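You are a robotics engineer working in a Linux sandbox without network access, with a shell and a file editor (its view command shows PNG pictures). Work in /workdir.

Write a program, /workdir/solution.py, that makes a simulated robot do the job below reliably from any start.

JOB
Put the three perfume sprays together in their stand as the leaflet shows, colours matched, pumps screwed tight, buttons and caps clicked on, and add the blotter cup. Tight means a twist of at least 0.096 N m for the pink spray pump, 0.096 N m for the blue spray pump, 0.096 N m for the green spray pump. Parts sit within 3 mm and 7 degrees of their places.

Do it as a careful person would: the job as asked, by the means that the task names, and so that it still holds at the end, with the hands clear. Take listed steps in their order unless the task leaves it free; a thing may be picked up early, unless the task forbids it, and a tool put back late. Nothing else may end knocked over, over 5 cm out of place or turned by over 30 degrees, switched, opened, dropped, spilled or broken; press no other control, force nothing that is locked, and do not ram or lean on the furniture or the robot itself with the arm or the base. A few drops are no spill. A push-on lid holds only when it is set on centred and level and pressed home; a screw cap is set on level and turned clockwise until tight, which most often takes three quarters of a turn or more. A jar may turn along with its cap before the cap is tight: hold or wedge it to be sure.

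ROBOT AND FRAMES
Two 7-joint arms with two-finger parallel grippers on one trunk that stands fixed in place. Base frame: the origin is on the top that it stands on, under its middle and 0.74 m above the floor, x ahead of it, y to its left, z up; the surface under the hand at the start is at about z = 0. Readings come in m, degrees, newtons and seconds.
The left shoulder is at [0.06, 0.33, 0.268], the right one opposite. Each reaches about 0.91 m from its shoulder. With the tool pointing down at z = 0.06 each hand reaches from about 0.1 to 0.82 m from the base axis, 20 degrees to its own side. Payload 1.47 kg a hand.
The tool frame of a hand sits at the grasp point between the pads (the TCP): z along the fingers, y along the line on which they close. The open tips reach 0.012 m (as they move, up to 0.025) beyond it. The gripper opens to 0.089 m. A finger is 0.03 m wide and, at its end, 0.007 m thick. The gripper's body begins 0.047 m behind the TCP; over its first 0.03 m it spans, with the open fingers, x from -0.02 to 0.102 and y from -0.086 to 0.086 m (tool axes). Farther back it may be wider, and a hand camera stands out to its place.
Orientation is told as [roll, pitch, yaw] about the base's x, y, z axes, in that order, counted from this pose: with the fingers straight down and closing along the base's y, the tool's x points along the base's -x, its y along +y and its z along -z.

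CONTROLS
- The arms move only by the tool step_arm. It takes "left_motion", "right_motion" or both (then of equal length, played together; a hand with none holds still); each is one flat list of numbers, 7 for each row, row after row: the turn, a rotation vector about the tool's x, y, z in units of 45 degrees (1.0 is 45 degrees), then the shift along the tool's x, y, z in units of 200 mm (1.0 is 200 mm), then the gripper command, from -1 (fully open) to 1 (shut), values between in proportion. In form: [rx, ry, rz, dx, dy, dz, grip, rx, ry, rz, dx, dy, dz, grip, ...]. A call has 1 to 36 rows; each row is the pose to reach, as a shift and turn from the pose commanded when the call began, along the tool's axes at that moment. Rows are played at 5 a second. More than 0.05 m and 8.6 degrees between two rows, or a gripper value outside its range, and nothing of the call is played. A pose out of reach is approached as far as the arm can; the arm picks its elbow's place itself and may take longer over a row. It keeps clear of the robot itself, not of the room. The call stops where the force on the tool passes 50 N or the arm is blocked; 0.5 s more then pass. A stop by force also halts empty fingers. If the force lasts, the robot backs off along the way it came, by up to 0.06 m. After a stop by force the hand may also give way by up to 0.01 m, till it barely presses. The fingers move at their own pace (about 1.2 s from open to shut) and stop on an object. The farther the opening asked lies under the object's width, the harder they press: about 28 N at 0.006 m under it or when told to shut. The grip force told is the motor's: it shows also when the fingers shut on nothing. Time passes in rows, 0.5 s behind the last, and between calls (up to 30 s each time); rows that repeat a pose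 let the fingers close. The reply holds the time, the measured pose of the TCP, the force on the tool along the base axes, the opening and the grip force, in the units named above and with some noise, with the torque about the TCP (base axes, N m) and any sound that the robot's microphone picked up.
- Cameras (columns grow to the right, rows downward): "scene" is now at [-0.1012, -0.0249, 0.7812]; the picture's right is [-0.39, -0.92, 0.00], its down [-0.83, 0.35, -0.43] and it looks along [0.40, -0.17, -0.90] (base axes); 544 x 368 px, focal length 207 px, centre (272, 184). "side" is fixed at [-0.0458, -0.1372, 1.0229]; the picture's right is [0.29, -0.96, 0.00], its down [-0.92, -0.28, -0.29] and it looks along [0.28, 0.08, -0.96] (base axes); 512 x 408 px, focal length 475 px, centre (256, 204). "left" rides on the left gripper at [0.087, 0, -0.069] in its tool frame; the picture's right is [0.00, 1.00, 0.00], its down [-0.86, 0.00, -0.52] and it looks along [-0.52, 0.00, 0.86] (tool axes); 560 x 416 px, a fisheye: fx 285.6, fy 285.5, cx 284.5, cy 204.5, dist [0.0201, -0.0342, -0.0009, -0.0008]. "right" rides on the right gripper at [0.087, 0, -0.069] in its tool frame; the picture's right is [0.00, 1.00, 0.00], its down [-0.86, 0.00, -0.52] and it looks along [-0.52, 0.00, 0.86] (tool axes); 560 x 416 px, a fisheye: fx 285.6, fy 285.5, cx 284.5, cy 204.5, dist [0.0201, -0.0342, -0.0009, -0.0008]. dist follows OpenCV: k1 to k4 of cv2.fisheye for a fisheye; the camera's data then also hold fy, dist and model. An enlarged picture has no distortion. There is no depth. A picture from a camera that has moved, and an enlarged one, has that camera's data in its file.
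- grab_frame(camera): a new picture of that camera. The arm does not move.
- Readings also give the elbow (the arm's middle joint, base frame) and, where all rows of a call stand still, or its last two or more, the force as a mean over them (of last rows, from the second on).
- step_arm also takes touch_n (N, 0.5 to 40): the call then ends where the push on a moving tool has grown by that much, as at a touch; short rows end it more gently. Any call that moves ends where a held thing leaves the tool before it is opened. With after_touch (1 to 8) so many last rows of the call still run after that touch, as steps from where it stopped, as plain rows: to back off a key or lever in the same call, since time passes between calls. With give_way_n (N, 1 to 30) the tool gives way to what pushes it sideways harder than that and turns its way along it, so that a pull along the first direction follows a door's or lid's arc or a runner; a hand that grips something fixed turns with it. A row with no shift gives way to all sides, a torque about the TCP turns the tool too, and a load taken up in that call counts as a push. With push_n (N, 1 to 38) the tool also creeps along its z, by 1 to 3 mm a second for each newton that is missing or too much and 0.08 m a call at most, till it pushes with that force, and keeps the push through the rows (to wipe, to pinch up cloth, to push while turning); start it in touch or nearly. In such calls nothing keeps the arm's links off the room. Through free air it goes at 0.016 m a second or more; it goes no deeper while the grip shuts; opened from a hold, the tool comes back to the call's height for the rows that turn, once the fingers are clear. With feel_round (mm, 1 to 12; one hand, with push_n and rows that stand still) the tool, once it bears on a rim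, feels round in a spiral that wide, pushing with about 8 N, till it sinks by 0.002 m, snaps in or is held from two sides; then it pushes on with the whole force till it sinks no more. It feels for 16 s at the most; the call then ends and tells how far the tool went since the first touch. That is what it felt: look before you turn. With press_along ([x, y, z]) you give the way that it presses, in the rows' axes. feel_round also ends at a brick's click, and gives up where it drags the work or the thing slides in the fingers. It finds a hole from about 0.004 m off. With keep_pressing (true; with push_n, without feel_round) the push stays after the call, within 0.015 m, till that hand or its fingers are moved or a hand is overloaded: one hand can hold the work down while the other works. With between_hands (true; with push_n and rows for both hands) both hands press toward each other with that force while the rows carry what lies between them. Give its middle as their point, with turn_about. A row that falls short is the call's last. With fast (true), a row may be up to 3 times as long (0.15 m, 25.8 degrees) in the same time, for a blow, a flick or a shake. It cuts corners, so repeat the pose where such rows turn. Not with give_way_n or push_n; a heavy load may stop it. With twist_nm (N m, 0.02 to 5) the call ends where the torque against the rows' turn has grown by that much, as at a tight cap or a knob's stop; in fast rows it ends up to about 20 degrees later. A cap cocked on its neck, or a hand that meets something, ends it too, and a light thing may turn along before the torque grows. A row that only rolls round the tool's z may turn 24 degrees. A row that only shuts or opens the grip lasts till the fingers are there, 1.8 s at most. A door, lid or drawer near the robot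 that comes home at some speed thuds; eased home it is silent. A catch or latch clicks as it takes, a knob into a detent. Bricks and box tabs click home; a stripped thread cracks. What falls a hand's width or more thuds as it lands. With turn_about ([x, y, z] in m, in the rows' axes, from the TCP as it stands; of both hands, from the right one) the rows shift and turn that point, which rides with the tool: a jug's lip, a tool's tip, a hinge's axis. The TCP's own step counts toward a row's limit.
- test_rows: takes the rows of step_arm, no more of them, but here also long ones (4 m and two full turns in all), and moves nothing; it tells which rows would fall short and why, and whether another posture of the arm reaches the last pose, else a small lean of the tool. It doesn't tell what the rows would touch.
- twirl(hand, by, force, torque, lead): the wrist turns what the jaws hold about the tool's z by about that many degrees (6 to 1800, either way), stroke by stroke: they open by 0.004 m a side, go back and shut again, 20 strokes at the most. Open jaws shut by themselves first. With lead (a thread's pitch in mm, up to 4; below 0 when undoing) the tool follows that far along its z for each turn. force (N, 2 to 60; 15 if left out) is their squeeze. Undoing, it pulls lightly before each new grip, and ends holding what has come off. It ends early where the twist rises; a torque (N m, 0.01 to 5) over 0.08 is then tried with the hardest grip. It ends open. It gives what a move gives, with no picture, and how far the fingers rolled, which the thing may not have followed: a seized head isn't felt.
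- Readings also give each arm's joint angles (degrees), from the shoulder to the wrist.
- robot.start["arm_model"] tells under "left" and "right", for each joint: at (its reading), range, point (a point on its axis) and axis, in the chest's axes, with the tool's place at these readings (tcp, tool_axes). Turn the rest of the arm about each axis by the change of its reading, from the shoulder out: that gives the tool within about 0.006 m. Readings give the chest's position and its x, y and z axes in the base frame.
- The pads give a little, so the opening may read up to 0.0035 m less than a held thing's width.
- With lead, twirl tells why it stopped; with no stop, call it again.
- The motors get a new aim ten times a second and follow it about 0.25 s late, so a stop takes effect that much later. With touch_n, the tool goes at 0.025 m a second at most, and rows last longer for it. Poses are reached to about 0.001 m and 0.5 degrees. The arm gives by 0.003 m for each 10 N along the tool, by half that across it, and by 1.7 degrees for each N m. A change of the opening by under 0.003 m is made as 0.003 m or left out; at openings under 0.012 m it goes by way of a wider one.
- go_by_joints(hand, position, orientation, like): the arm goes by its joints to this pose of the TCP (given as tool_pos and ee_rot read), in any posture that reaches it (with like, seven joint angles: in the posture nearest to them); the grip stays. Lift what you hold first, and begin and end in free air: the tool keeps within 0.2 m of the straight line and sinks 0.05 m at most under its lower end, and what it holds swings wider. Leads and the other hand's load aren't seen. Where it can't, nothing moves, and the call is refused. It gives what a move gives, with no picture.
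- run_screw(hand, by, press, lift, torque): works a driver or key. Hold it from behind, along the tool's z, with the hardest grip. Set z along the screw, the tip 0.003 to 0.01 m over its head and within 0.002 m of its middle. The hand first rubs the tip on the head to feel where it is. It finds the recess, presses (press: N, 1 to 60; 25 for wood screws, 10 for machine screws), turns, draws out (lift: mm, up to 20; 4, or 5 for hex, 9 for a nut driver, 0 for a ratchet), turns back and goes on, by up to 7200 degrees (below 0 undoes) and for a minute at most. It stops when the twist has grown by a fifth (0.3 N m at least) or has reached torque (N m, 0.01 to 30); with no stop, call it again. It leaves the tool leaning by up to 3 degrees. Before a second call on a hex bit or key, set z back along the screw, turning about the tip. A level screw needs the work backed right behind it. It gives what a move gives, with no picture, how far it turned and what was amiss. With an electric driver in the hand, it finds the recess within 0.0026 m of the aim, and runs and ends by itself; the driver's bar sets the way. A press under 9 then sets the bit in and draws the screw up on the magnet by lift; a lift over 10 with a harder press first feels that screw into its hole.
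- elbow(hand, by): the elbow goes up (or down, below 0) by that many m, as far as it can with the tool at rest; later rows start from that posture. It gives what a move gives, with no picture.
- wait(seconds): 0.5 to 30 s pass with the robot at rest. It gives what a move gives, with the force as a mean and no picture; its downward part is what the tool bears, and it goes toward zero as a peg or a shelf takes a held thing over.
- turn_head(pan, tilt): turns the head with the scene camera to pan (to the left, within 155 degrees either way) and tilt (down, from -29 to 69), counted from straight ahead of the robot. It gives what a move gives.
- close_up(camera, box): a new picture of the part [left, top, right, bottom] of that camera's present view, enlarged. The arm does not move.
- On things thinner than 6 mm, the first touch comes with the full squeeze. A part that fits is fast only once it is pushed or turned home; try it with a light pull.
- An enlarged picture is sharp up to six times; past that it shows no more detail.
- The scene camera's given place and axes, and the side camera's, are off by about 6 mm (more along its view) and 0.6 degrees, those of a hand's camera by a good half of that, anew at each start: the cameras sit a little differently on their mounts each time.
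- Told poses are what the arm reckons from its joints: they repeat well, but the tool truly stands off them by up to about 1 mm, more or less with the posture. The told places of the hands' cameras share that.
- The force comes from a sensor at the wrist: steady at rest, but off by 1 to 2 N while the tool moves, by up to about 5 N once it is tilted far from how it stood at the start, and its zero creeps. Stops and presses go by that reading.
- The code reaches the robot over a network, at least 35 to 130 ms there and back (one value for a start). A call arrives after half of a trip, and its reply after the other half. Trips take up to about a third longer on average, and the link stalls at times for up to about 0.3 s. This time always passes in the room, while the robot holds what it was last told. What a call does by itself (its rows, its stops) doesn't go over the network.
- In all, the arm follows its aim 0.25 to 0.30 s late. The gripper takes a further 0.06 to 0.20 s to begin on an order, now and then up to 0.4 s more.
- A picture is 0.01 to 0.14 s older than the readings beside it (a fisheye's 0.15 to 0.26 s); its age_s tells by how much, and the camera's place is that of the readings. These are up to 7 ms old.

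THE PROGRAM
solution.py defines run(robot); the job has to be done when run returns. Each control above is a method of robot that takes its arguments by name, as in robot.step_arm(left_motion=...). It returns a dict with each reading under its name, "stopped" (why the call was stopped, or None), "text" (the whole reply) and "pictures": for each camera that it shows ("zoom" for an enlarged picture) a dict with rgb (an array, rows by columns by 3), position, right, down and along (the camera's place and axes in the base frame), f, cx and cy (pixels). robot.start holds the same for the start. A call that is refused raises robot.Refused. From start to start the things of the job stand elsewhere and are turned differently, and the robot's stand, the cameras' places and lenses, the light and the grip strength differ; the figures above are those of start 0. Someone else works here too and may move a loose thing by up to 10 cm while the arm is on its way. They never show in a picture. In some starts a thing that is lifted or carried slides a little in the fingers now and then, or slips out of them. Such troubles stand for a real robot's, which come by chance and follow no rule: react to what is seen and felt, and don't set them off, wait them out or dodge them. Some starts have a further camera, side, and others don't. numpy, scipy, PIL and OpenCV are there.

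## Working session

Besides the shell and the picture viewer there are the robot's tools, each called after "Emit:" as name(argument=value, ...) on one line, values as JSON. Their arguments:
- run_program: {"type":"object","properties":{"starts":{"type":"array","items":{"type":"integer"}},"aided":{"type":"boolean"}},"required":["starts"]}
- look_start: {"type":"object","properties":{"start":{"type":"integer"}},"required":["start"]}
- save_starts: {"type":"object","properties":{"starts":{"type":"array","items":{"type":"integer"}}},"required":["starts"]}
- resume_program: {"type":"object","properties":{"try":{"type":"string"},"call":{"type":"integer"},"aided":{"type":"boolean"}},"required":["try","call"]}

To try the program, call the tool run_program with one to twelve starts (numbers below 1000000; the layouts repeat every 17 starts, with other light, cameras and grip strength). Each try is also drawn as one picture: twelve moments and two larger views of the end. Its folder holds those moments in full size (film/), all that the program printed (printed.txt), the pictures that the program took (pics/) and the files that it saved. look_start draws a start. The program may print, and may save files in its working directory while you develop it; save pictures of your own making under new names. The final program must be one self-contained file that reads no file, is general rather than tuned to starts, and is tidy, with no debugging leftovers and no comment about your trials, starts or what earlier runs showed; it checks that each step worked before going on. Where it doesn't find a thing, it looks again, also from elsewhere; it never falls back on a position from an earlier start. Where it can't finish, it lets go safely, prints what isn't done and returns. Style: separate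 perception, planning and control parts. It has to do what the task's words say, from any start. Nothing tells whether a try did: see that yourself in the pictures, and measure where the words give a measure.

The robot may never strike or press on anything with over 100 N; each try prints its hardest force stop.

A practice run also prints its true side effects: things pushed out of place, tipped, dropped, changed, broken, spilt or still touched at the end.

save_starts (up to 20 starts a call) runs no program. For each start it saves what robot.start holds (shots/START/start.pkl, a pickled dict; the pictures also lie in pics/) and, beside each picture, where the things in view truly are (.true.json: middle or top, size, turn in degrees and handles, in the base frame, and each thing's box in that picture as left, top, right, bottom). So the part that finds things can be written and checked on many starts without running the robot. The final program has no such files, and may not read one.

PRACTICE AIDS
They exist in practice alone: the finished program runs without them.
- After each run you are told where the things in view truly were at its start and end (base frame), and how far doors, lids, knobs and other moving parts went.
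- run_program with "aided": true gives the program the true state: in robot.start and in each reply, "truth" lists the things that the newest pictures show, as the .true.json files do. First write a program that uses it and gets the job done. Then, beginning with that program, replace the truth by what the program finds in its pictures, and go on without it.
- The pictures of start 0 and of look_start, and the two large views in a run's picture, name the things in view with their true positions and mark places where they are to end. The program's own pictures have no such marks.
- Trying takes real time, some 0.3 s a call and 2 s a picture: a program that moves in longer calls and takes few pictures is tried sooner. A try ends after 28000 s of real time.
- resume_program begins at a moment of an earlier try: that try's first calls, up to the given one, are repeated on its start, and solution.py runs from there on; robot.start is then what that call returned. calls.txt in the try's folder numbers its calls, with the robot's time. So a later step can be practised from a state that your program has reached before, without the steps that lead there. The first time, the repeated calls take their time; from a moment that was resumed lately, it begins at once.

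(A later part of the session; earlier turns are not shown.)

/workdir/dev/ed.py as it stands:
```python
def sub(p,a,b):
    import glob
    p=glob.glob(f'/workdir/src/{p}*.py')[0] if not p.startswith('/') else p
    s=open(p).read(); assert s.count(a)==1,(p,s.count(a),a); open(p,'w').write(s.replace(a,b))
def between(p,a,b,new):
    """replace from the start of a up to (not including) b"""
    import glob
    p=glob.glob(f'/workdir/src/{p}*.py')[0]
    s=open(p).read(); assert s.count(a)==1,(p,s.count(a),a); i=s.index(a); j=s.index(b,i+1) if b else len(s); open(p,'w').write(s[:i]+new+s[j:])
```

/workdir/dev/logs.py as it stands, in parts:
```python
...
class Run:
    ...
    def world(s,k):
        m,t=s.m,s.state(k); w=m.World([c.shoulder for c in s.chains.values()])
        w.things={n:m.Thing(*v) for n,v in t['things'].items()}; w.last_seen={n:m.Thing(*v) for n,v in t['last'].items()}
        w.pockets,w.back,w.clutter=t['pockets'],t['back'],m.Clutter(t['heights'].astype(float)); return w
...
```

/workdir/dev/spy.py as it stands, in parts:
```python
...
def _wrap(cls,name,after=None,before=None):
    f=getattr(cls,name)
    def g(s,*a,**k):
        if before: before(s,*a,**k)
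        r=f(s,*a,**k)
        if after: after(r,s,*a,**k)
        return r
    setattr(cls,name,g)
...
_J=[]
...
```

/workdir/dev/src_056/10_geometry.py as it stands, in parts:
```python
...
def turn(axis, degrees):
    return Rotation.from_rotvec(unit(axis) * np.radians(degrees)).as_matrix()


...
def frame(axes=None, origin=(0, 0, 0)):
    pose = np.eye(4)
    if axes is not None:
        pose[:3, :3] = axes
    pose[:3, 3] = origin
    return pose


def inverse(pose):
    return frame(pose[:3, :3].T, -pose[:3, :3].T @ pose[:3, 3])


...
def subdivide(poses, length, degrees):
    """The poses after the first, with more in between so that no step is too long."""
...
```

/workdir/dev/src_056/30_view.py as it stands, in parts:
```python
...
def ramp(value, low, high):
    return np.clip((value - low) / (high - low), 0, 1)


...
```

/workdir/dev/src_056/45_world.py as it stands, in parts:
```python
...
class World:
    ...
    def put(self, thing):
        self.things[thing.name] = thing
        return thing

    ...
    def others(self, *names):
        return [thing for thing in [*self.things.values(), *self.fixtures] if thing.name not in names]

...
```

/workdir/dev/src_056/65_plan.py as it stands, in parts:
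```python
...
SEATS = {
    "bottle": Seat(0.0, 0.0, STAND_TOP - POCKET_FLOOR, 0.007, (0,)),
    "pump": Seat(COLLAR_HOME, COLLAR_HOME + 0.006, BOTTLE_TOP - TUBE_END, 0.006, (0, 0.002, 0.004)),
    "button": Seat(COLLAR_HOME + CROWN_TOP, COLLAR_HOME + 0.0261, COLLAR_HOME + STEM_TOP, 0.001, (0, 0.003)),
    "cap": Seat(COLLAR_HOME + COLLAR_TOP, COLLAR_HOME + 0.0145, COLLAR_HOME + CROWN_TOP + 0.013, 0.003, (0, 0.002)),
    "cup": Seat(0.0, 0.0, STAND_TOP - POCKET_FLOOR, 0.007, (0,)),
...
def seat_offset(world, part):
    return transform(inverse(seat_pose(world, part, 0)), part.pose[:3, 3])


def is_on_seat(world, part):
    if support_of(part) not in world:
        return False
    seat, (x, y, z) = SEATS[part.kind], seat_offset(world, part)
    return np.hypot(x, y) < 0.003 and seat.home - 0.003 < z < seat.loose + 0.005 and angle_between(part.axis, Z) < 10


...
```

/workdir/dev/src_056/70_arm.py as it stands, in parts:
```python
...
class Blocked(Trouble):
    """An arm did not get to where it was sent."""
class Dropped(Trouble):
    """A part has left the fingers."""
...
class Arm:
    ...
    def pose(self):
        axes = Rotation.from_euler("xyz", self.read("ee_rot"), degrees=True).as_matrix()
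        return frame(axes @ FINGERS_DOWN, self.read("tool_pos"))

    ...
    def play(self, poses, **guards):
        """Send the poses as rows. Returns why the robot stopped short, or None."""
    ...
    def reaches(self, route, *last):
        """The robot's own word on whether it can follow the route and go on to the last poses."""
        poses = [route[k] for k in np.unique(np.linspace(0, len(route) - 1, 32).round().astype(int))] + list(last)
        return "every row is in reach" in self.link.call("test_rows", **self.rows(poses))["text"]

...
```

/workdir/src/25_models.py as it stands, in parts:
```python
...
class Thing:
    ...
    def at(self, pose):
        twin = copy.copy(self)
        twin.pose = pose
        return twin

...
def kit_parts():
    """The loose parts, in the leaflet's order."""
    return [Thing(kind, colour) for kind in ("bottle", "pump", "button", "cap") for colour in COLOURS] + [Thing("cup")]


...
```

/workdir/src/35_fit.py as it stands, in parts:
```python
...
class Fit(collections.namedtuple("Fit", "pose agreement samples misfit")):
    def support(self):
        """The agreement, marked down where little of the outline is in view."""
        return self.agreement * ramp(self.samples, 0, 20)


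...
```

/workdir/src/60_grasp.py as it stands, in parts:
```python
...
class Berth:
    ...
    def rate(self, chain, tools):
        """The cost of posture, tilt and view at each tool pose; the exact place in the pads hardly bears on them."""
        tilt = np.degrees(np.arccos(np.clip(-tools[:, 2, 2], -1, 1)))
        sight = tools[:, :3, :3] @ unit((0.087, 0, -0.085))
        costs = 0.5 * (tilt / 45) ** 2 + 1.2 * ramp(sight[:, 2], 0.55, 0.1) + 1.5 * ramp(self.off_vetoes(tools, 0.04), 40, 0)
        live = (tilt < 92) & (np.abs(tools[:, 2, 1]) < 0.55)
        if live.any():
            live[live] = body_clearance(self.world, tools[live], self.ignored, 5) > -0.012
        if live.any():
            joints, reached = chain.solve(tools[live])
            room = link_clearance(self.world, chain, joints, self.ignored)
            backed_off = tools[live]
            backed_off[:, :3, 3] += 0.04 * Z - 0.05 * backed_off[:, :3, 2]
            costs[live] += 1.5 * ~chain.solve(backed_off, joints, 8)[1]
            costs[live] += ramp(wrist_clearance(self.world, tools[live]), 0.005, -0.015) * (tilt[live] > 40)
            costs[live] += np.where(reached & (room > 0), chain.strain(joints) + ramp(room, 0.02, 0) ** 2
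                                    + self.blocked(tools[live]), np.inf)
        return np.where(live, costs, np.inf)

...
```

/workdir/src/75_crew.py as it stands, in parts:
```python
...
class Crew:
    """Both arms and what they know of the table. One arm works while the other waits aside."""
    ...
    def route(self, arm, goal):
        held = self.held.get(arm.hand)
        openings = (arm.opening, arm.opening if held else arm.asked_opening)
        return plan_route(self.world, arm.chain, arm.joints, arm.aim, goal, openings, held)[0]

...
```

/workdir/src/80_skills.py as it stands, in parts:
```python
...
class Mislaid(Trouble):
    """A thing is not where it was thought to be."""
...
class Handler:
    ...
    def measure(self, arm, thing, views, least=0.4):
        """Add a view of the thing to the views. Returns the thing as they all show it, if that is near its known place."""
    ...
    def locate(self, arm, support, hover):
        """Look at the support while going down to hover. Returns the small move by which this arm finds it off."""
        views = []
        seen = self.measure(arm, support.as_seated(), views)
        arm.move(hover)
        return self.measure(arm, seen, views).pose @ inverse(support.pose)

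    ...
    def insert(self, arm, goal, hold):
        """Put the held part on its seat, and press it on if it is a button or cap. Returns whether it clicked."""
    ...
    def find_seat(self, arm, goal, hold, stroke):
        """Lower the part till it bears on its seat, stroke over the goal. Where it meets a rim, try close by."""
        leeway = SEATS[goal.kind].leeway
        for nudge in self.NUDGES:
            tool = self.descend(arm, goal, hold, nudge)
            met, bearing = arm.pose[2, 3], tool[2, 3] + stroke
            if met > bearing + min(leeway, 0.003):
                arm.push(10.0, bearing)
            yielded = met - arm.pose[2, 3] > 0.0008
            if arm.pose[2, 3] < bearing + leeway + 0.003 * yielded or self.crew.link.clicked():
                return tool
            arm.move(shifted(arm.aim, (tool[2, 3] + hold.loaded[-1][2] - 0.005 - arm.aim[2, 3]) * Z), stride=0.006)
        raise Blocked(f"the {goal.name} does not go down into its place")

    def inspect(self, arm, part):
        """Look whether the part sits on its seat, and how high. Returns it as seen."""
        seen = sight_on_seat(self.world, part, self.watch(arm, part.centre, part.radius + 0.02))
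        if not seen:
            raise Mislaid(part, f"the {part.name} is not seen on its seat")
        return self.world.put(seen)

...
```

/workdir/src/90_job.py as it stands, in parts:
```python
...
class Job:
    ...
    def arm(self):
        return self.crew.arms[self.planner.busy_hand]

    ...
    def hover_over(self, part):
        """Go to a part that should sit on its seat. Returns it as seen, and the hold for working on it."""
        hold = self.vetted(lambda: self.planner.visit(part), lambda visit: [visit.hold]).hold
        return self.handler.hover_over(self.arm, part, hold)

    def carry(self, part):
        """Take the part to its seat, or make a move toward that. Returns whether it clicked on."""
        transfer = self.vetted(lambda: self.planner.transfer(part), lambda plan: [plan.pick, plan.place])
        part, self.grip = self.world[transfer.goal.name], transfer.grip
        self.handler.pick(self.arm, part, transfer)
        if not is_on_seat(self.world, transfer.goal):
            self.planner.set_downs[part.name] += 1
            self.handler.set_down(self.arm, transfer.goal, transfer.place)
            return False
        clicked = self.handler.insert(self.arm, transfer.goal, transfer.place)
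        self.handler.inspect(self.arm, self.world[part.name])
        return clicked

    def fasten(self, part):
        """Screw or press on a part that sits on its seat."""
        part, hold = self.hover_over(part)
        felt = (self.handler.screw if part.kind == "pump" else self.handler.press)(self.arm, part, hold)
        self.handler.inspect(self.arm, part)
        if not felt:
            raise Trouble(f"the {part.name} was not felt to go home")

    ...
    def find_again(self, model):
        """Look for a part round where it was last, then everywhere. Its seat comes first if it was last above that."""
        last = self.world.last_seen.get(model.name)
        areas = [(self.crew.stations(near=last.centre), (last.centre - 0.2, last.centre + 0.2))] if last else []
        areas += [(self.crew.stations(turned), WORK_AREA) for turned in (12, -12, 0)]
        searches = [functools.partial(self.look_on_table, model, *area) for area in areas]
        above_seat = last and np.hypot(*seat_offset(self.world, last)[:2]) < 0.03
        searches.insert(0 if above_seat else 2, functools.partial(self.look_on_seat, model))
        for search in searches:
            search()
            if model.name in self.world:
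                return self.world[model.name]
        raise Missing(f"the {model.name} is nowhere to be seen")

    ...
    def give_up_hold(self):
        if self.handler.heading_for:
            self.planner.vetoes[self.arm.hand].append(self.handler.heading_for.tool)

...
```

```bash
cd /workdir && export PYTHONPATH=dev:$PYTHONPATH OMP_NUM_THREADS=1 && cp -r src dev/src_061 && python3 - <<'E'
from ed import *
sub('60','''        live = (tilt < 92)''','''        if self.part.kind != "pump":    # seen end on, a part hides its seat, and the cup is all glare
            costs += 1.5 * ramp(sight @ self.part.axis, 0.88, 0.95)
        live = (tilt < 92)''')
sub('80','''        return self.measure(arm, seen, views).pose @ inverse(support.pose)''','''        return self.measure(arm, seen, views, least=0.2).pose @ inverse(support.pose)''')
sub('90','''        self.handler.inspect(self.arm, self.world[part.name])
        return clicked
''','''        self.confirm(self.world[part.name])
        return clicked
''')
sub('90','''        self.handler.inspect(self.arm, part)
        if not felt:''','''        self.confirm(part)
        if not felt:''')
sub('90','''    def carry(self, part):''','''    def confirm(self, part):
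        """See that the part sits on its seat: from where the hand is or, failing that, from another side."""
        try:
            self.handler.inspect(self.arm, part)
        except Mislaid:
            self.give_up_hold()
            self.hover_over(part)

    def carry(self, part):''')
E
cat src/00_head.py src/10_geometry.py src/20_solids.py src/30_view.py
```

```text
"""Assemble the perfume spray set with two arms and their hand cameras."""

import collections
import contextlib
import copy
import functools
import itertools

import cv2
import numpy as np
from scipy import ndimage
from scipy.spatial.transform import Rotation


# ----------------------------------------------------------------------------
# Geometry
# ----------------------------------------------------------------------------

X, Y, Z = np.eye(3)
FINGERS_DOWN = np.diag([-1.0, 1.0, -1.0])


def unit(vector):
    vector = np.asarray(vector, float)
    return vector / np.maximum(np.linalg.norm(vector, axis=-1, keepdims=True), 1e-12)


def turn(axis, degrees):
    return Rotation.from_rotvec(unit(axis) * np.radians(degrees)).as_matrix()


def nearest_axes(matrix):
    return Rotation.from_matrix(matrix).as_matrix()


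def frame(axes=None, origin=(0, 0, 0)):
    pose = np.eye(4)
    if axes is not None:
        pose[:3, :3] = axes
    pose[:3, 3] = origin
    return pose


def inverse(pose):
    return frame(pose[:3, :3].T, -pose[:3, :3].T @ pose[:3, 3])


def transform(pose, points):
    return np.asarray(points) @ pose[:3, :3].T + pose[:3, 3]


def shifted(pose, offset):
    return frame(pose[:3, :3], pose[:3, 3] + offset)


def heading(vector):
    return np.degrees(np.arctan2(vector[1], vector[0]))


def wrap(degrees):
    return (degrees + 180.0) % 360.0 - 180.0


def angle_between(a, b):
    return np.degrees(np.arccos(np.clip(unit(a) @ unit(b), -1, 1)))


def gap_between(a, b):
    """Distance (m) and turn (degrees) between two poses."""
    return (np.linalg.norm(a[:3, 3] - b[:3, 3]),
            np.degrees(Rotation.from_matrix(a[:3, :3].T @ b[:3, :3]).magnitude()))


def axes_along(z, x_hint=X):
    """Right-handed axes with the given z, and x as near to the hint as can be."""
    z = unit(z)
    y = np.cross(z, x_hint)
    y = unit(y if np.linalg.norm(y) > 1e-6 else np.cross(z, Y))
    return np.column_stack([np.cross(y, z), y, z])


def tool_axes(yaw, lean=0.0):
    """Fingers down, turned by yaw; a positive lean lifts the camera's side."""
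    return turn(Z, yaw) @ turn(Y, lean) @ FINGERS_DOWN


def lattice(reach, step, dimensions=2):
    """Shifts spread evenly over a disc in the level plane, or over a ball."""
    line = np.arange(-round(reach / step), round(reach / step) + 1) * step
    shifts = np.stack(np.meshgrid(line, line, line if dimensions == 3 else 0), -1).reshape(-1, 3)
    return shifts[np.linalg.norm(shifts, axis=1) <= reach + 1e-9]


def blend(a, b, share):
    spin = Rotation.from_matrix(a[:3, :3].T @ b[:3, :3]).as_rotvec()
    return frame(a[:3, :3] @ Rotation.from_rotvec(spin * share).as_matrix(),
                 a[:3, 3] + share * (b[:3, 3] - a[:3, 3]))


def subdivide(poses, length, degrees):
    """The poses after the first, with more in between so that no step is too long."""
    steps = []
    for a, b in zip(poses, poses[1:]):
        distance, angle = gap_between(a, b)
        count = max(1, int(np.ceil(max(distance / length, angle / degrees))))
        steps += [blend(a, b, k / count) for k in range(1, count + 1)]
    return steps


# ----------------------------------------------------------------------------
# Solids: the convex pieces that every model is made of
# ----------------------------------------------------------------------------

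class Box:
    def __init__(self, x, y, z, paint=None, rounding=0.0):
        low, high = np.array([x, y, z], float).T
        self.centre, self.half = (low + high) / 2, (high - low) / 2
        self.paint, self.rounding = paint, rounding
        self.radius = np.linalg.norm(self.half)
        signs = np.array(list(itertools.product((-1, 1), repeat=3)))
        bulges = unit([b for b in itertools.product((0, 1), repeat=3) if any(b)])
        corners = self.half - rounding + rounding * bulges[:7 if rounding else 1]
        self.vertices = self.centre + (signs[:, None] * corners).reshape(-1, 3)

    def distance(self, points):
        over = np.abs(points - self.centre) - self.half + self.rounding
        return (np.linalg.norm(np.maximum(over, 0), axis=-1)
                + np.minimum(over.max(axis=-1), 0) - self.rounding)

    def skin(self, spacing):
        """Points spread over the surface."""
        lines = [np.linspace(-h, h, int(np.ceil(2 * h / spacing)) + 1) for h in self.half]
        grid = np.stack(np.meshgrid(*lines), -1).reshape(-1, 3)
        return self.centre + grid[np.isclose(np.abs(grid), self.half).any(axis=1)]


class Cylinder:
    """Round about the z axis."""

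    def __init__(self, r, z, paint=None, rounding=0.0):
        self.r, self.z, self.paint = r, z, paint
        self.centre, self.half = Z * np.mean(z), (z[1] - z[0]) / 2
        self.radius = np.hypot(r, self.half)
        inset = 0.3 * rounding
        profile = {(r - rounding, 0), (r - inset, inset), (r, rounding)}
        self.vertices = np.vstack([self.ring(radius, end, 48) for radius, rise in sorted(profile)
                                   for end in (z[0] + rise, z[1] - rise)])

    @staticmethod
    def ring(r, z, count):
        angles = np.arange(count) * 2 * np.pi / count
        return np.column_stack([r * np.cos(angles), r * np.sin(angles), np.full(count, z)])

    def distance(self, points):
        side = np.hypot(points[..., 0], points[..., 1]) - self.r
        end = np.abs(points[..., 2] - self.centre[2]) - self.half
        return np.hypot(np.maximum(side, 0), np.maximum(end, 0)) + np.minimum(np.maximum(side, end), 0)

    def skin(self, spacing):
        count = 4 * int(np.ceil(np.pi * self.r / 2 / spacing))
        levels = np.linspace(*self.z, int(np.ceil(2 * self.half / spacing)) + 1)
        return np.vstack([self.ring(self.r, z, count) for z in levels] + [np.outer(self.z, Z)])


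# ----------------------------------------------------------------------------
# Perception: pictures, colours and outlines
# ----------------------------------------------------------------------------

def ramp(value, low, high):
    return np.clip((value - low) / (high - low), 0, 1)


def camera_pose(picture):
    return frame(nearest_axes(np.column_stack([picture[key] for key in ("right", "down", "along")])),
                 picture["position"])


def log_tones(rgb):
    """Log red/green, log blue/green and log brightness."""
    red, green, blue = np.moveaxis(np.log(rgb.astype(np.float32) + 4), -1, 0)
    return red - green, blue - green, (red + green + blue) / 3


def table_tone(rgb, usual):
    """The tones of the wooden table in a picture. With the camera's usual ones known, it is told apart more sharply."""
    (red, blue, light), spread = (usual, (0.07, 0.09)) if usual else ((0.25, -0.35, np.log(130)), (0.17, 0.2))
    tones = log_tones(rgb[::4, ::4])
    wood = (np.abs(tones[0] - red) < spread[0]) & (np.abs(tones[1] - blue) < spread[1]) & (tones[2] > np.log(55))
    return [float(np.median(tone[wood])) for tone in tones] if wood.mean() > 0.03 else [red, blue, light]


class View:
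    """An undistorted picture with its camera. Colours are judged against the table's."""

    def __init__(self, picture, hand, tool, mount, opening, usual_tone):
        self.rgb = cv2.GaussianBlur(np.ascontiguousarray(picture["rgb"], np.uint8), (0, 0), 0.7)
        self.f = picture["f"]
        self.middle = np.array([picture["cx"], picture["cy"]]) - 0.5
        self.size = np.array(self.rgb.shape[1::-1])
        self.table = table_tone(self.rgb, usual_tone)
        self.hand, self.tool, self.opening = hand, tool, opening
        self.blockers = [gripper_at(tool, opening)]
        self.set_mount(mount)

    def set_mount(self, mount):
        self.camera = self.tool @ mount
        self.to_camera, self.eye = inverse(self.camera), self.camera[:3, 3]

    def project(self, points):
        local = transform(self.to_camera, points)
        return self.middle + self.f * local[..., :2] / np.maximum(local[..., 2:], 1e-3)

    def depth(self, points):
        return transform(self.to_camera, points)[..., 2]

    def shows(self, points, border=2):
        pixels = self.project(points)
        return ((pixels > border) & (pixels < self.size - 1 - border)).all(axis=-1)

    def ray(self, pixel):
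        return unit(self.camera[:3, :3] @ np.append((np.asarray(pixel) - self.middle) / self.f, 1))

    def plane_map(self, plane):
        """Homography from (x, y, 1) in the given frame to the picture."""
        lens = np.array([[self.f, 0, self.middle[0]], [0, self.f, self.middle[1]], [0, 0, 1]])
        return lens @ (self.to_camera @ plane)[:3, [0, 1, 3]]

    def paint_over(self, image, thing, value, margin):
        """Fill the thing's silhouette, grown by a margin in pixels."""
        for solid in thing.solids:
            points = transform(thing.pose, solid.skin(0.008))
            points = points[self.depth(points) > 0.025]
            if len(points) > 2:
                hull = cv2.convexHull(self.project(points).round().astype(np.int32))
                cv2.fillConvexPoly(image, hull, value)
                cv2.polylines(image, [hull], True, value, 2 * margin + 1)

    def unblocked(self):
        """1 where the picture shows the room, 0 where the gripper is in the way."""
        mask = np.ones(self.rgb.shape[:2], np.uint8)
        for blocker in self.blockers:
            self.paint_over(mask, blocker, 0, 5)
        return mask

    def colours(self, pixels):
        flat = np.asarray(pixels, np.float32).reshape(-1, pixels.shape[-2], 2)
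        colours = cv2.remap(self.rgb, flat, None, cv2.INTER_LINEAR, borderMode=cv2.BORDER_REPLICATE)
        return colours.reshape(*pixels.shape[:-1], 3).astype(np.float32)

    def tones(self, pixels=None):
        """The tones at these pixels, or of the whole picture, less the table's."""
        tones = log_tones(self.rgb if pixels is None else self.colours(pixels))
        return [tone - np.float32(level) for tone, level in zip(tones, self.table)]

    def score(self, paint, pixels=None):
        """How much each pixel looks like this paint: 0 for not at all, 1 for fully."""
        return PAINTS[paint](*self.tones(pixels))

    def find_edges(self, pixels, normals, paint, reach):
        """Where the paint ends along each outward normal: offsets (px) and how clear the edge is."""
        step, side = 0.5, 6
        count = int(np.ceil(reach / step))
        along = np.arange(-count - side, count + side + 1) * step
        profile = self.score(paint, pixels[:, None] + along[:, None] * normals[:, None])
        total = np.cumsum(profile, axis=1)
        at = np.arange(side, len(along) - side)
        drop = ((total[:, at - 1] - total[:, at - side]) - (total[:, at + side - 1] - total[:, at])) / (side - 1)
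        best = np.argmax(drop * np.exp(-0.5 * (along[at] / (1.2 * reach)) ** 2), axis=1)
        clarity = drop[np.arange(len(pixels)), best] * ((best > 0) & (best < len(at) - 1))
        offsets = along[at][best]
        window = np.arange(-side, side + 1) * step
        for _ in range(2):
            colours = self.colours(pixels[:, None] + (offsets[:, None] + window)[..., None] * normals[:, None])
            inner, outer = colours[:, :2].mean(axis=1), colours[:, -2:].mean(axis=1)
            contrast = inner - outer
            share = np.einsum("nkc,nc->nk", colours - outer[:, None], contrast)
            share = np.clip(share / np.maximum((contrast ** 2).sum(axis=1), 1)[:, None], 0, 1)
            offsets = offsets + (share.sum(axis=1) - len(window) / 2) * step
        return offsets, clarity


def whiteness(red, blue):
    return 0.83 * blue - 0.55 * red


PAINTS = {
    "pink": lambda r, b, l: ramp(r + b, 0.25, 0.55) * ramp(r, -0.05, 0.1) * ramp(b - r, 0.62, 0.45)
    * ramp(b, -0.02, 0.1) * ramp(l, -1.7, -1.3),
    "blue": lambda r, b, l: ramp(r, 0.18, 0.05) * np.maximum(
        ramp(b - r, 0.65, 1.0) * ramp(b, 0.3, 0.5) * ramp(l, -2.2, -1.8),
        0.38 * ramp(b + 0.5 * r - 0.2 * np.clip(l, -0.8, 0.3), 0.24, 0.34) * ramp(l, -1.4, -1.1)),
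    "green": lambda r, b, l: ramp(np.minimum(-r - 0.05, -r - b), 0.12, 0.42) * ramp(l, -2.2, -1.8),
    "gold": lambda r, b, l: np.maximum(ramp(-b, 0.22, 0.48), 0.35 * ramp(-b, 0.06, 0.2)) * ramp(r, -0.22, -0.08),
    "white": lambda r, b, l: ramp(whiteness(r, b) + 0.3 * np.clip(l, -0.3, 0.5), 0.05, 0.3)
    * ramp(np.hypot(r + 0.16, b - 0.23), 0.4, 0.25) * ramp(l, -1.0, -0.6),
    "table": lambda r, b, l: ramp(np.hypot(r + 0.45 * b, 0.45 * (b - 0.45 * r) - 0.04 * l), 0.11, 0.06)
    * ramp(l, -0.85, -0.6) * ramp(l, 0.55, 0.4),
    "black": lambda r, b, l: ramp(l, -0.65, -1.15),
    "walnut": lambda r, b, l: ramp(r + 0.45 * b - 0.22 * np.clip(l, -0.5, 0.2), 0.04, 0.12)
    * ramp(r + b, 0.45, 0.3) * ramp(b, -0.5, -0.35) * ramp(r, -0.08, -0.02),
}
# Gold mirrors the colour that it stands on, and glares from above: there, the end of that colour tells more.
PAINTS.update({f"gold on {colour}": lambda *tones, colour=colour: 0.8 * PAINTS["gold"](*tones) + 1 - PAINTS[colour](*tones)
               for colour in COLOURS})


def silhouette(view, pose, solid):
    """The solid's outline in the picture: its corners in pixels and in the model's frame."""
    pixels = view.project(transform(pose, solid.vertices))
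    order = cv2.convexHull(pixels.astype(np.float32), returnPoints=False)[:, 0]
    return pixels[order], solid.vertices[order]


def outline_samples(view, pose, solid, count):
    """Model points spread along the solid's outline, with their outward normals in the picture."""
    pixels, corners = silhouette(view, pose, solid)
    sides = np.roll(pixels, -1, axis=0) - pixels
    lengths = np.linalg.norm(sides, axis=1) + 1e-9
    ends = np.cumsum(lengths)
    count = int(np.clip(ends[-1] / 2.5, 8, count))
    at = (np.arange(count) + 0.5) * ends[-1] / count
    k = np.searchsorted(ends, at)
    share = 1 - (ends[k] - at) / lengths[k]
    points = corners[k] + share[:, None] * (np.roll(corners, -1, axis=0)[k] - corners[k])
    normals = unit(sides[k] @ [[0, -1], [1, 0]])
    normals *= np.sign(((pixels[k] - pixels.mean(axis=0)) * normals).sum(axis=1))[:, None]
    return points, normals
```

```bash
cd /workdir && cat src/40_find.py; cat dev/build.py
```

```text
# ----------------------------------------------------------------------------
# Perception: finding things in several views
# ----------------------------------------------------------------------------

class Chart:
    """A level grid over part of the table; rows run along y, columns along x."""

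    def __init__(self, low, high, cell):
        self.low, self.cell = np.array(low[:2]), cell
        self.size = tuple(int(n) for n in np.ceil((np.array(high[:2]) - self.low) / cell))

    def point(self, row, column):
        return np.append(self.low + self.cell * np.array([column, row]), 0)

    def places(self):
        """Every cell's point, by row and column."""
        x, y = (self.low[k] + self.cell * np.arange(self.size[k]) for k in (0, 1))
        return np.stack(np.meshgrid(x, y, 0), -1)[:, :, 0]

    def warp(self, view, image, z, method=cv2.INTER_LINEAR):
        """The image as it falls on the level plane at height z; 0 outside the picture."""
        mapping = view.plane_map(frame(origin=(*self.low, z))) * (self.cell, self.cell, 1)
        return cv2.warpPerspective(image, mapping, self.size, flags=method | cv2.WARP_INVERSE_MAP)

    def votes(self, views, paint, *heights):
        """For each height, the share of the views that see the paint at each place."""
        painted, seen = np.zeros((2, len(heights), *self.size[::-1]), np.float32)
        for view in views:
            unblocked = view.unblocked().astype(np.float32)
            score = view.score(paint) * unblocked
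            for k, z in enumerate(heights):
                painted[k] += self.warp(view, score, z)
                seen[k] += self.warp(view, unblocked, z)
        return painted / (seen + 0.3)


def best_views(views, points, others, count):
    """The views that show the points most fully and closely."""
    merits = []
    for view in views:
        shown = view.shows(points)
        for other in others + view.blockers:
            if shown.any():
                shown[shown] = ~hidden(view, points[shown], other)
        merits.append(shown.mean() ** 3 * np.sqrt(view.f / np.linalg.norm(view.eye - points.mean(axis=0))))
    return [views[k] for k in np.argsort(merits)[::-1][:count] if merits[k] > 0.1 * max(merits)]


def find_far_edge(views):
    """The x up to which the table is plainly seen."""
    chart = Chart((0.6, -0.8), (0.9, 0.9), 0.005)
    widths = (chart.votes(views, "table", 0)[0] > 0.7).sum(axis=0) * chart.cell
    return chart.point(0, np.flatnonzero(widths > 0.08).max(initial=0))[0]


def find_slab(kind, views, others):
    """The stand or the pump holder, roughly, by its long level top; or None."""
    model = Thing(kind)
    top = model.solids[0]
    chart = Chart(*WORK_AREA, 0.004)
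    votes = chart.votes(views, top.paint, top.centre[2] + top.half[2])[0]
    line = np.arange(-40, 41) * chart.cell
    plane = np.stack(np.meshgrid(line, line, 0), -1)[:, :, 0]
    yaws, matches = range(0, 180, 3), []
    for yaw in yaws:
        outside = Box(*(both_ways(half) for half in top.half[:2]), (-1, 1)).distance(plane @ turn(Z, yaw))
        inner, outer = outside < -0.002, (outside > 0.008) & (outside < 0.028)
        matches.append(cv2.filter2D(votes, -1, inner / inner.sum() - outer / outer.sum(), borderType=cv2.BORDER_CONSTANT))
    merits, best_yaws = np.max(matches, axis=0), np.argmax(matches, axis=0)
    peaks = np.argwhere((merits == ndimage.maximum_filter(merits, 31)) & (merits > max(0.2, 0.5 * merits.max())))
    fits = []
    for row, column in peaks:
        guess = model.at(frame(turn(Z, yaws[best_yaws[row, column]]), chart.point(row, column)))
        near = best_views(views, transform(guess.pose, top.skin(0.03)), others, 8)
        fits.append(fit_slab(slide_to_outline(guess, near, others, 0.03), near, others, 0.006))
    fit = max(fits, key=lambda fit: fit.agreement, default=None)
    return model.at(fit.pose) if fit and fit.agreement > 0.3 else None


def read_strips(stand, views, others):
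    """The stand turned so that its coloured strips face its -y, and each colour's pocket; or None."""
    columns = np.array([[(x, -0.0365, z) for z in np.linspace(0.0095, 0.0195, 5)] for x in np.linspace(-0.011, 0.011, 5)])
    readings = []
    for pose in (stand.pose, stand.pose @ frame(turn(Z, 180))):
        scores, weights = np.zeros((3, 3)), np.full((3, 1), 1.0)
        for view, (k, pocket) in itertools.product(views, enumerate(POCKETS)):
            points = transform(pose, columns + pocket * X)
            sight = view.eye - points[2, 2]
            height = 0.011 * view.f * -unit(sight) @ pose[:3, 1] / np.linalg.norm(sight)
            shown = view.shows(points) & (height > 2)
            for other in others + view.blockers:
                if shown.any():
                    shown[shown] = ~hidden(view, points[shown], other)
            best = [(view.score(colour, view.project(points)) * shown).max(axis=1) for colour in COLOURS]
            scores[k] += min(height, 8) * np.mean(best, axis=1)
            weights[k] += min(height, 8) * shown.any(axis=1).mean()
        for order in itertools.permutations(range(3)):
            readings.append(((scores / weights)[order, range(3)].sum(), pose, order))
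    readings.sort(key=lambda reading: -reading[0])
    merit, pose, order = readings[0]
    if merit < 1.2 or merit - readings[1][0] < 0.4:
        return None
    return stand.at(pose), {colour: POCKETS[k] for colour, k in zip(COLOURS, order)}


def resting_axes(kind):
    """The ways in which a part may rest on something level: one list of turns for each."""
    yaws = [turn(Z, yaw) for yaw in range(0, 360, 20)]
    lying = [yaw @ turn(Y, 90) for yaw in yaws]
    if kind == "bottle":
        return [yaws[:9], lying, [axes @ turn(Z, 90) for axes in lying]]
    if kind == "pump":
        return [lying[:9], lying[9:], [axes @ turn(Y, 27) for axes in lying]]
    return [yaws[:1], lying if kind == "cup" else lying[:9]]


def rested(part, axes, place, level):
    """The part turned so, with its main solid over the place, resting at that level."""
    pose = frame(axes, place - axes @ part.solids[0].centre)
    return part.at(shifted(pose, (level - part.at(pose).bottom) * Z))


def match_part(model, turns, place, level, views):
    """The turn and the shift near the place at which the model's outline suits the views best."""
    shifts, guesses = lattice(0.018 if model.radius > 0.025 else 0.009, 0.003), []
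    for axes in turns:
        pose = rested(model, axes, place, level).pose
        merits, count = 0, 0
        for view, solid in itertools.product(views, model.solids[:2 if model.kind == "pump" else 1]):
            points, normals = outline_samples(view, pose, solid, 24)
            merits = merits + contrast(view, solid.paint, transform(pose, points), normals, shifts, 0.003)
            count += len(points)
        guesses.append((merits.max() / count, shifted(pose, shifts[merits.argmax()])))
    return max(guesses, key=lambda guess: guess[0])


def levels_near(place, others):
    """Heights on which something at this place could rest."""
    levels = {0.0}
    for other in others:
        for solid in other.solids if other.kind in ("stand", "holder") else []:
            top = solid.centre[2] + solid.half[2]
            if solid.distance(transform(inverse(other.pose), place + top * Z)) < 0.015:
                levels |= {POCKET_FLOOR, STAND_TOP} if other.kind == "stand" else {0.008, 0.05}
    return levels


def find_spots(paints, views, area, known):
    """(paint, place) wherever most views agree on a paint above the table, apart from the known things."""
    chart = Chart(*area, 0.002)
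    heights = np.arange(0.006, 0.066, 0.006)
    table = cv2.GaussianBlur(chart.votes(views, "table", 0)[0], (0, 0), 10)
    spots = []
    for paint in paints:
        votes = np.max([cv2.GaussianBlur(level, (0, 0), 1.2) for level in chart.votes(views, paint, *heights)], axis=0)
        peaks = (votes > 0.4) & (votes > 0.85 * ndimage.maximum_filter(votes, 17))
        labels, count = ndimage.label(ndimage.binary_dilation(peaks, iterations=2))
        for row, column in ndimage.center_of_mass(peaks, labels, range(1, count + 1)):
            place = chart.point(row, column)
            near = [thing for thing in known if thing.distance(place + np.outer(heights, Z)).min() < 0.003]
            on_table = table[int(row), int(column)] > 0.2 or any(thing.kind in ("stand", "holder") for thing in near)
            if on_table and not any(solid.paint == paint or thing.kind == "mast" for thing in near for solid in thing.solids):
                spots.append((paint, place))
    return spots


def rimmed_share(part, view):
    """The share of the part's outline along which a thin bright line runs."""
    points, normals = outline_samples(view, part.pose, part.solids[0], 40)
    along = np.arange(-9, 10) * max(0.0004 * view.f / view.depth(part.centre), 0.8)
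    light = view.tones(view.project(transform(part.pose, points))[:, None] + along[:, None] * normals[:, None])[2]
    return ramp((light[:, 4:-4] - np.maximum(light[:, :-8], light[:, 8:])).max(axis=1), 0.1, 0.25).mean()


def judged(model, fit, views, doubt=0.0):
    """The part as fitted, with a merit. Pans of eye shadow look like the small parts, but for their white rims."""
    part = model.at(fit.pose)
    if part.kind not in ("bottle", "cup"):
        doubt += 0.5 * ramp(np.mean([rimmed_share(part, view) for view in views]), 0.15, 0.6)
    return (fit.agreement - doubt) * ramp(fit.samples, 0, 40), part, views


def sight_parts(models, place, views, others, propped):
    """How well each of the models, all of one paint, explains what the views show at the place.

    propped allows for a part that doesn't rest level.
    """
    guesses = [(*match_part(model, turns, place, level, views[:3]), model)
               for model in models for turns in resting_axes(model.kind) for level in levels_near(place, others)]
    sightings = []
    for merit, pose, model in sorted(guesses, key=lambda guess: -guess[0])[:4]:
        if merit > 0.1:
            fit = fit_part(model.at(pose), views, others, 0.005, 12)
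            sightings.append(judged(model, fit, views))
            if propped and fit.agreement < 0.8:
                sightings.append(judged(model, fit_thing(model.at(fit.pose), views, others, 0.006, 20, 0.009), views, 0.2))
    return sightings


def choose_parts(sightings, others):
    """The best sighting of each part, such that no two share a place."""
    found = []
    for merit, part, views in sorted(sightings, key=lambda sighting: -sighting[0]):
        core = transform(part.pose, part.solids[0].centre)
        if merit > 0.48 and not any(other.name == part.name or (other.kind != "stand" and other.distance(core) < 0.003)
                                    for other in found + others):
            found.append(true_attitude(part, views, others))
    return found


def bore_evidence(part, view, others):
    """Up to 1 if the view shows a button's or cap's bore at the end where the pose has it; down to -1 if at the other."""
    solid, bore = part.solids[0], BORES[part.kind]
    pose = fit_across(part, view, others, 0.002).pose
    eye = transform(inverse(pose), view.eye)
    end, side = (solid.z[0], 1) if eye[2] < solid.centre[2] else (solid.z[1], -1)
    rings = transform(pose, [Cylinder.ring(r, end, 24) for r in (0.5 * bore, (bore + solid.r) / 2)])
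    if not view.shows(rings).all() or any(hidden(view, rings[0], other).any() for other in others + view.blockers):
        return 0.0
    inner, outer = np.median(view.tones(view.project(rings))[2], axis=1)
    return side * ramp(-side * unit(eye - end * Z)[2], 0.15, 0.45) * (2 * ramp(outer - inner, 0.04, 0.2) - 1)


def end_for_end(part):
    pivot = transform(part.pose, part.solids[0].centre)
    return part.at(nudged(part.pose, np.append(np.zeros(3), np.pi * part.pose[:3, 0]), pivot))


def neck_evidence(part, view, others):
    """Up to 1 if the view shows a bottle's neck or the cup's blotters where the pose has them; down to -1 if opposite."""
    neck, paint, shares = part.solids[1], part.colour or "white", []
    for guess in (part, end_for_end(part)):
        points = transform(guess.pose, Cylinder.ring(0.5 * neck.r, neck.centre[2], 12))
        shown = view.shows(points) & ~hidden(view, points, guess, neck, paint)
        for other in others + view.blockers:
            shown &= ~hidden(view, points, other, None, paint)
        shares.append(np.mean(shown * (ramp(view.score(paint, view.project(points)), 0, 0.5) - 0.5)))
    return shares[0] - shares[1]


def true_attitude(part, views, others):
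    """The part standing or lying, and this way round or that, as the views show it. In doubt it stays as it is."""
    def misfit(guess):
        return np.mean([fit_across(guess, view, others, 0.002).misfit for view in views]) - 0.00005 * (guess is part)

    if part.kind in BORES:
        attitudes = [np.eye(3)] + [turn(Z, yaw) @ turn(Y, 90) for yaw in range(0, 180, 45)]
        guesses = [rested(part, axes, part.centre, part.bottom) for axes in attitudes]
        best = min([part] + [part.at(fit_part(guess, views, others, 0.002, 25).pose) for guess in guesses], key=misfit)
    elif part.kind == "pump" or part.axis[2] > 0.7:
        return part
    else:
        best = part
    evidence = bore_evidence if part.kind in BORES else neck_evidence
    return end_for_end(best) if sum(evidence(best, view, others) for view in views) + 0.1 * best.axis @ part.axis < 0 else best
"""build.py [final] [extra.py ...]"""
import sys,glob
a=sys.argv[1:]; final='final' in a
fs=sorted(glob.glob('/workdir/src/*.py'))+[x for x in a if x!='final']+([] if final else ['/workdir/dev/hook.py'])
open('/workdir/solution.py','w').write(''.join(open(f).read() for f in fs))
```

```bash
cd /workdir && export PYTHONPATH=dev:$PYTHONPATH OMP_NUM_THREADS=1 && python3 - <<'E'
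from ed import *
sub('80','''raise Blocked(f"the {goal.name} does not go down into its place")''','''raise Mislaid(self.world["stand"], f"the {goal.name} does not go down into its place")''')
sub('90','''        searches = [functools.partial(self.look_on_table, model, *area) for area in areas]
        above_seat = last and np.hypot(*seat_offset(self.world, last)[:2]) < 0.03
        searches.insert(0 if above_seat else 2, functools.partial(self.look_on_seat, model))
        for search in searches:''','''        on_table = [functools.partial(self.look_on_table, model, *area) for area in areas]
        on_seat = functools.partial(self.look_on_seat, model)
        searches = on_table[:2] + [self.find_stand_again, on_seat] + on_table[2:]
        if last and np.hypot(*seat_offset(self.world, last)[:2]) < 0.03:
            searches.insert(0, on_seat)
        for search in searches:''')
E
cat dev/hook.py
cat > dev/exp_stress.py <<'E'

# ---- dev stress: let parts fall on their way; on some layouts, falsify the stand's place ----
_S={}
def _rng():
    if 'r' not in _S:
        _S['r']=np.random.default_rng(int(abs(_L.log[0][2]['left_tool_pos'][0])*1e4)+_SEED)
        _S['drop']=[kit_parts()[k].name for k in _S['r'].choice(13,5,replace=False)]
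        c=_J[0].world['stand'].centre; _S['move']=_MOVE and (abs(c[1]+.069)<.003 or abs(c[1]+.010)<.003)
        if _S['move']: _S['drop']=[]
        print('STRESS',_S)
    return _S['r']
_SEED=1; _MOVE=True
_travel=Crew.travel
def _tv(s,arm,goal):
    h=s.held.get(arm.hand)
    if h and _rng() and h.name in _S['drop']:
        _S['drop'].remove(h.name); poses=s.route(arm,goal)
        if arm.reaches(poses):
            P=subdivide([arm.aim,*poses],0.04,8); k=int(_rng().integers(0,max(len(P)-3,1)))
            if k: arm.play(P[:k])
            arm.asked_opening=arm.opening+0.008; arm.play(P[k:k+3]); print('STRESS drop',h.name,arm.pose[:3,3].round(3))
            raise Dropped('stress drop')
    return _travel(s,arm,goal)
Crew.travel=_tv
def _falsify(job,dx,dy,yaw):
    w=job.world; st=w['stand']; T=st.pose@frame(turn(Z,yaw),(dx,dy,0))@inverse(st.pose)
    for t in [t for t in w.others() if t.kind in SEATS and is_on_seat(w,t)]+[st]: w.put(t.at(T@t.pose))
    print('STRESS falsified stand',dx,dy,yaw)
_FA={'blue bottle':(.022,0,0),'blue pump':(-.02,0,0),'pink button':(0,.02,4),'blue cap':(.03,0,0)}
def _f0(s,m):
    if _rng() and _S['move'] and m.name in _FA: _falsify(s,*_FA.pop(m.name))
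_wrap(Job,'fit',None,_f0)
def _f1(s,p):
    if _S['move'] and p.name=='green pump' and not _S.get('g'): _S['g']=1; _falsify(s,.02,.015,0); p.pose=s.world[p.name].pose
_wrap(Job,'fasten',None,_f1)
E
python3 dev/build.py dev/spy.py dev/exp_stress.py && python3 -c "import solution"
```

```text
# ---- dev logging ----
import pickle as _pk, time as _tm, traceback as _tb
def _light(r):
    if not isinstance(r, dict) or not r.get("pictures"): return r
    enc = lambda rgb: cv2.imencode(".jpg", np.asarray(rgb)[..., ::-1], [cv2.IMWRITE_JPEG_QUALITY, 93, cv2.IMWRITE_JPEG_SAMPLING_FACTOR, cv2.IMWRITE_JPEG_SAMPLING_FACTOR_444])[1].tobytes()
    return {**r, "pictures": {k: {**p, "rgb": enc(p["rgb"])} for k, p in r["pictures"].items()}}
class _Logged:
    def __init__(s, robot):
        s._r = robot; s.start = robot.start; s.Refused = robot.Refused; s.log = []; s.spent = {}; s.f = open("calls.pkl", "wb")
        s.add("start", {}, robot.start)
    def add(s, name, kw, r):
        _pk.dump((name, kw, _light(r)), s.f); s.f.flush()
        s.log.append((name, kw, {k: v for k, v in r.items() if k != "pictures"} if isinstance(r, dict) else r))
    def __getattr__(s, name):
        f = getattr(s._r, name)
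        def call(**kw):
            t = _tm.time()
            try: r = f(**kw)
            except s.Refused as e:
                s.add(name, kw, str(e)); raise
            finally: s.spent[name] = s.spent.get(name, 0) + _tm.time() - t
            s.add(name, kw, r); return r
        return call
def _state(job):
    w = job.world; pack = lambda d: {k: (p.kind, p.colour, p.pose) for k, p in d.items()}
    return dict(things=pack(w.things), last=pack(w.last_seen), held=pack(job.crew.held), pockets=w.pockets, back=w.back, heights=w.clutter.heights.astype(np.float16),
                arms={h: (a.mount, np.median(a.told_mounts, axis=0), a.table_tone, a.aim, a.asked_opening) for h, a in job.crew.arms.items()},
                done=set(job.done), busy=job.planner.busy_hand, set_downs=dict(job.planner.set_downs))
def _restore(job, s):
    w = job.world; unpack = lambda d: {k: Thing(*v) for k, v in d.items()}
    w.things, w.last_seen, w.pockets, w.back, w.clutter = unpack(s["things"]), unpack(s["last"]), s["pockets"], s["back"], Clutter(s["heights"].astype(float))
    job.crew.held.update(unpack(s["held"])); job.done = set(s["done"]); job.planner.busy_hand = s["busy"]; job.planner.set_downs.update(s["set_downs"])
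    for h, a in job.crew.arms.items():
        a.mount, told, a.table_tone, a.aim, a.asked_opening = s["arms"][h]; a.told_mounts = [told] * 9
_advance = Job.advance
def _ckpt(job):
    import gzip
    with gzip.open("states.pkl.gz", "ab") as f: _pk.dump((len(_L.log) - 1, _state(job)), f)
def _adv(job, model):
    _ckpt(job); return _advance(job, model)
Job.advance = _adv
_run = run
def run(robot):
    global _L, print
    _L = _Logged(robot); t = _tm.time()
    import builtins, resource
    print = lambda *a: builtins.print(f"[{len(_L.log)-1}]", *a, file=_out, flush=True)
    _out = open("dev.txt", "w")
    try:
        if "_RESUME" in globals():
            start, state = _RESUME; now = _L.start; _L.start = start
            job = Job(_L); job.crew.link.readings = now if "left_tool_pos" in now else _L.wait(seconds=0.5); _restore(job, state); job.take_stock = lambda: None
            globals().get("experiment", Job.do)(job)
        else: _run(_L)
    except Exception: print("CRASH", *_tb.format_exc().splitlines()[-7:])
    finally:
        print("real s", round(_tm.time() - t), "cpu", round(_tm.process_time()), "MB", resource.getrusage(0).ru_maxrss // 1000, {k: round(v) for k, v in _L.spent.items()}); _out.close()
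```

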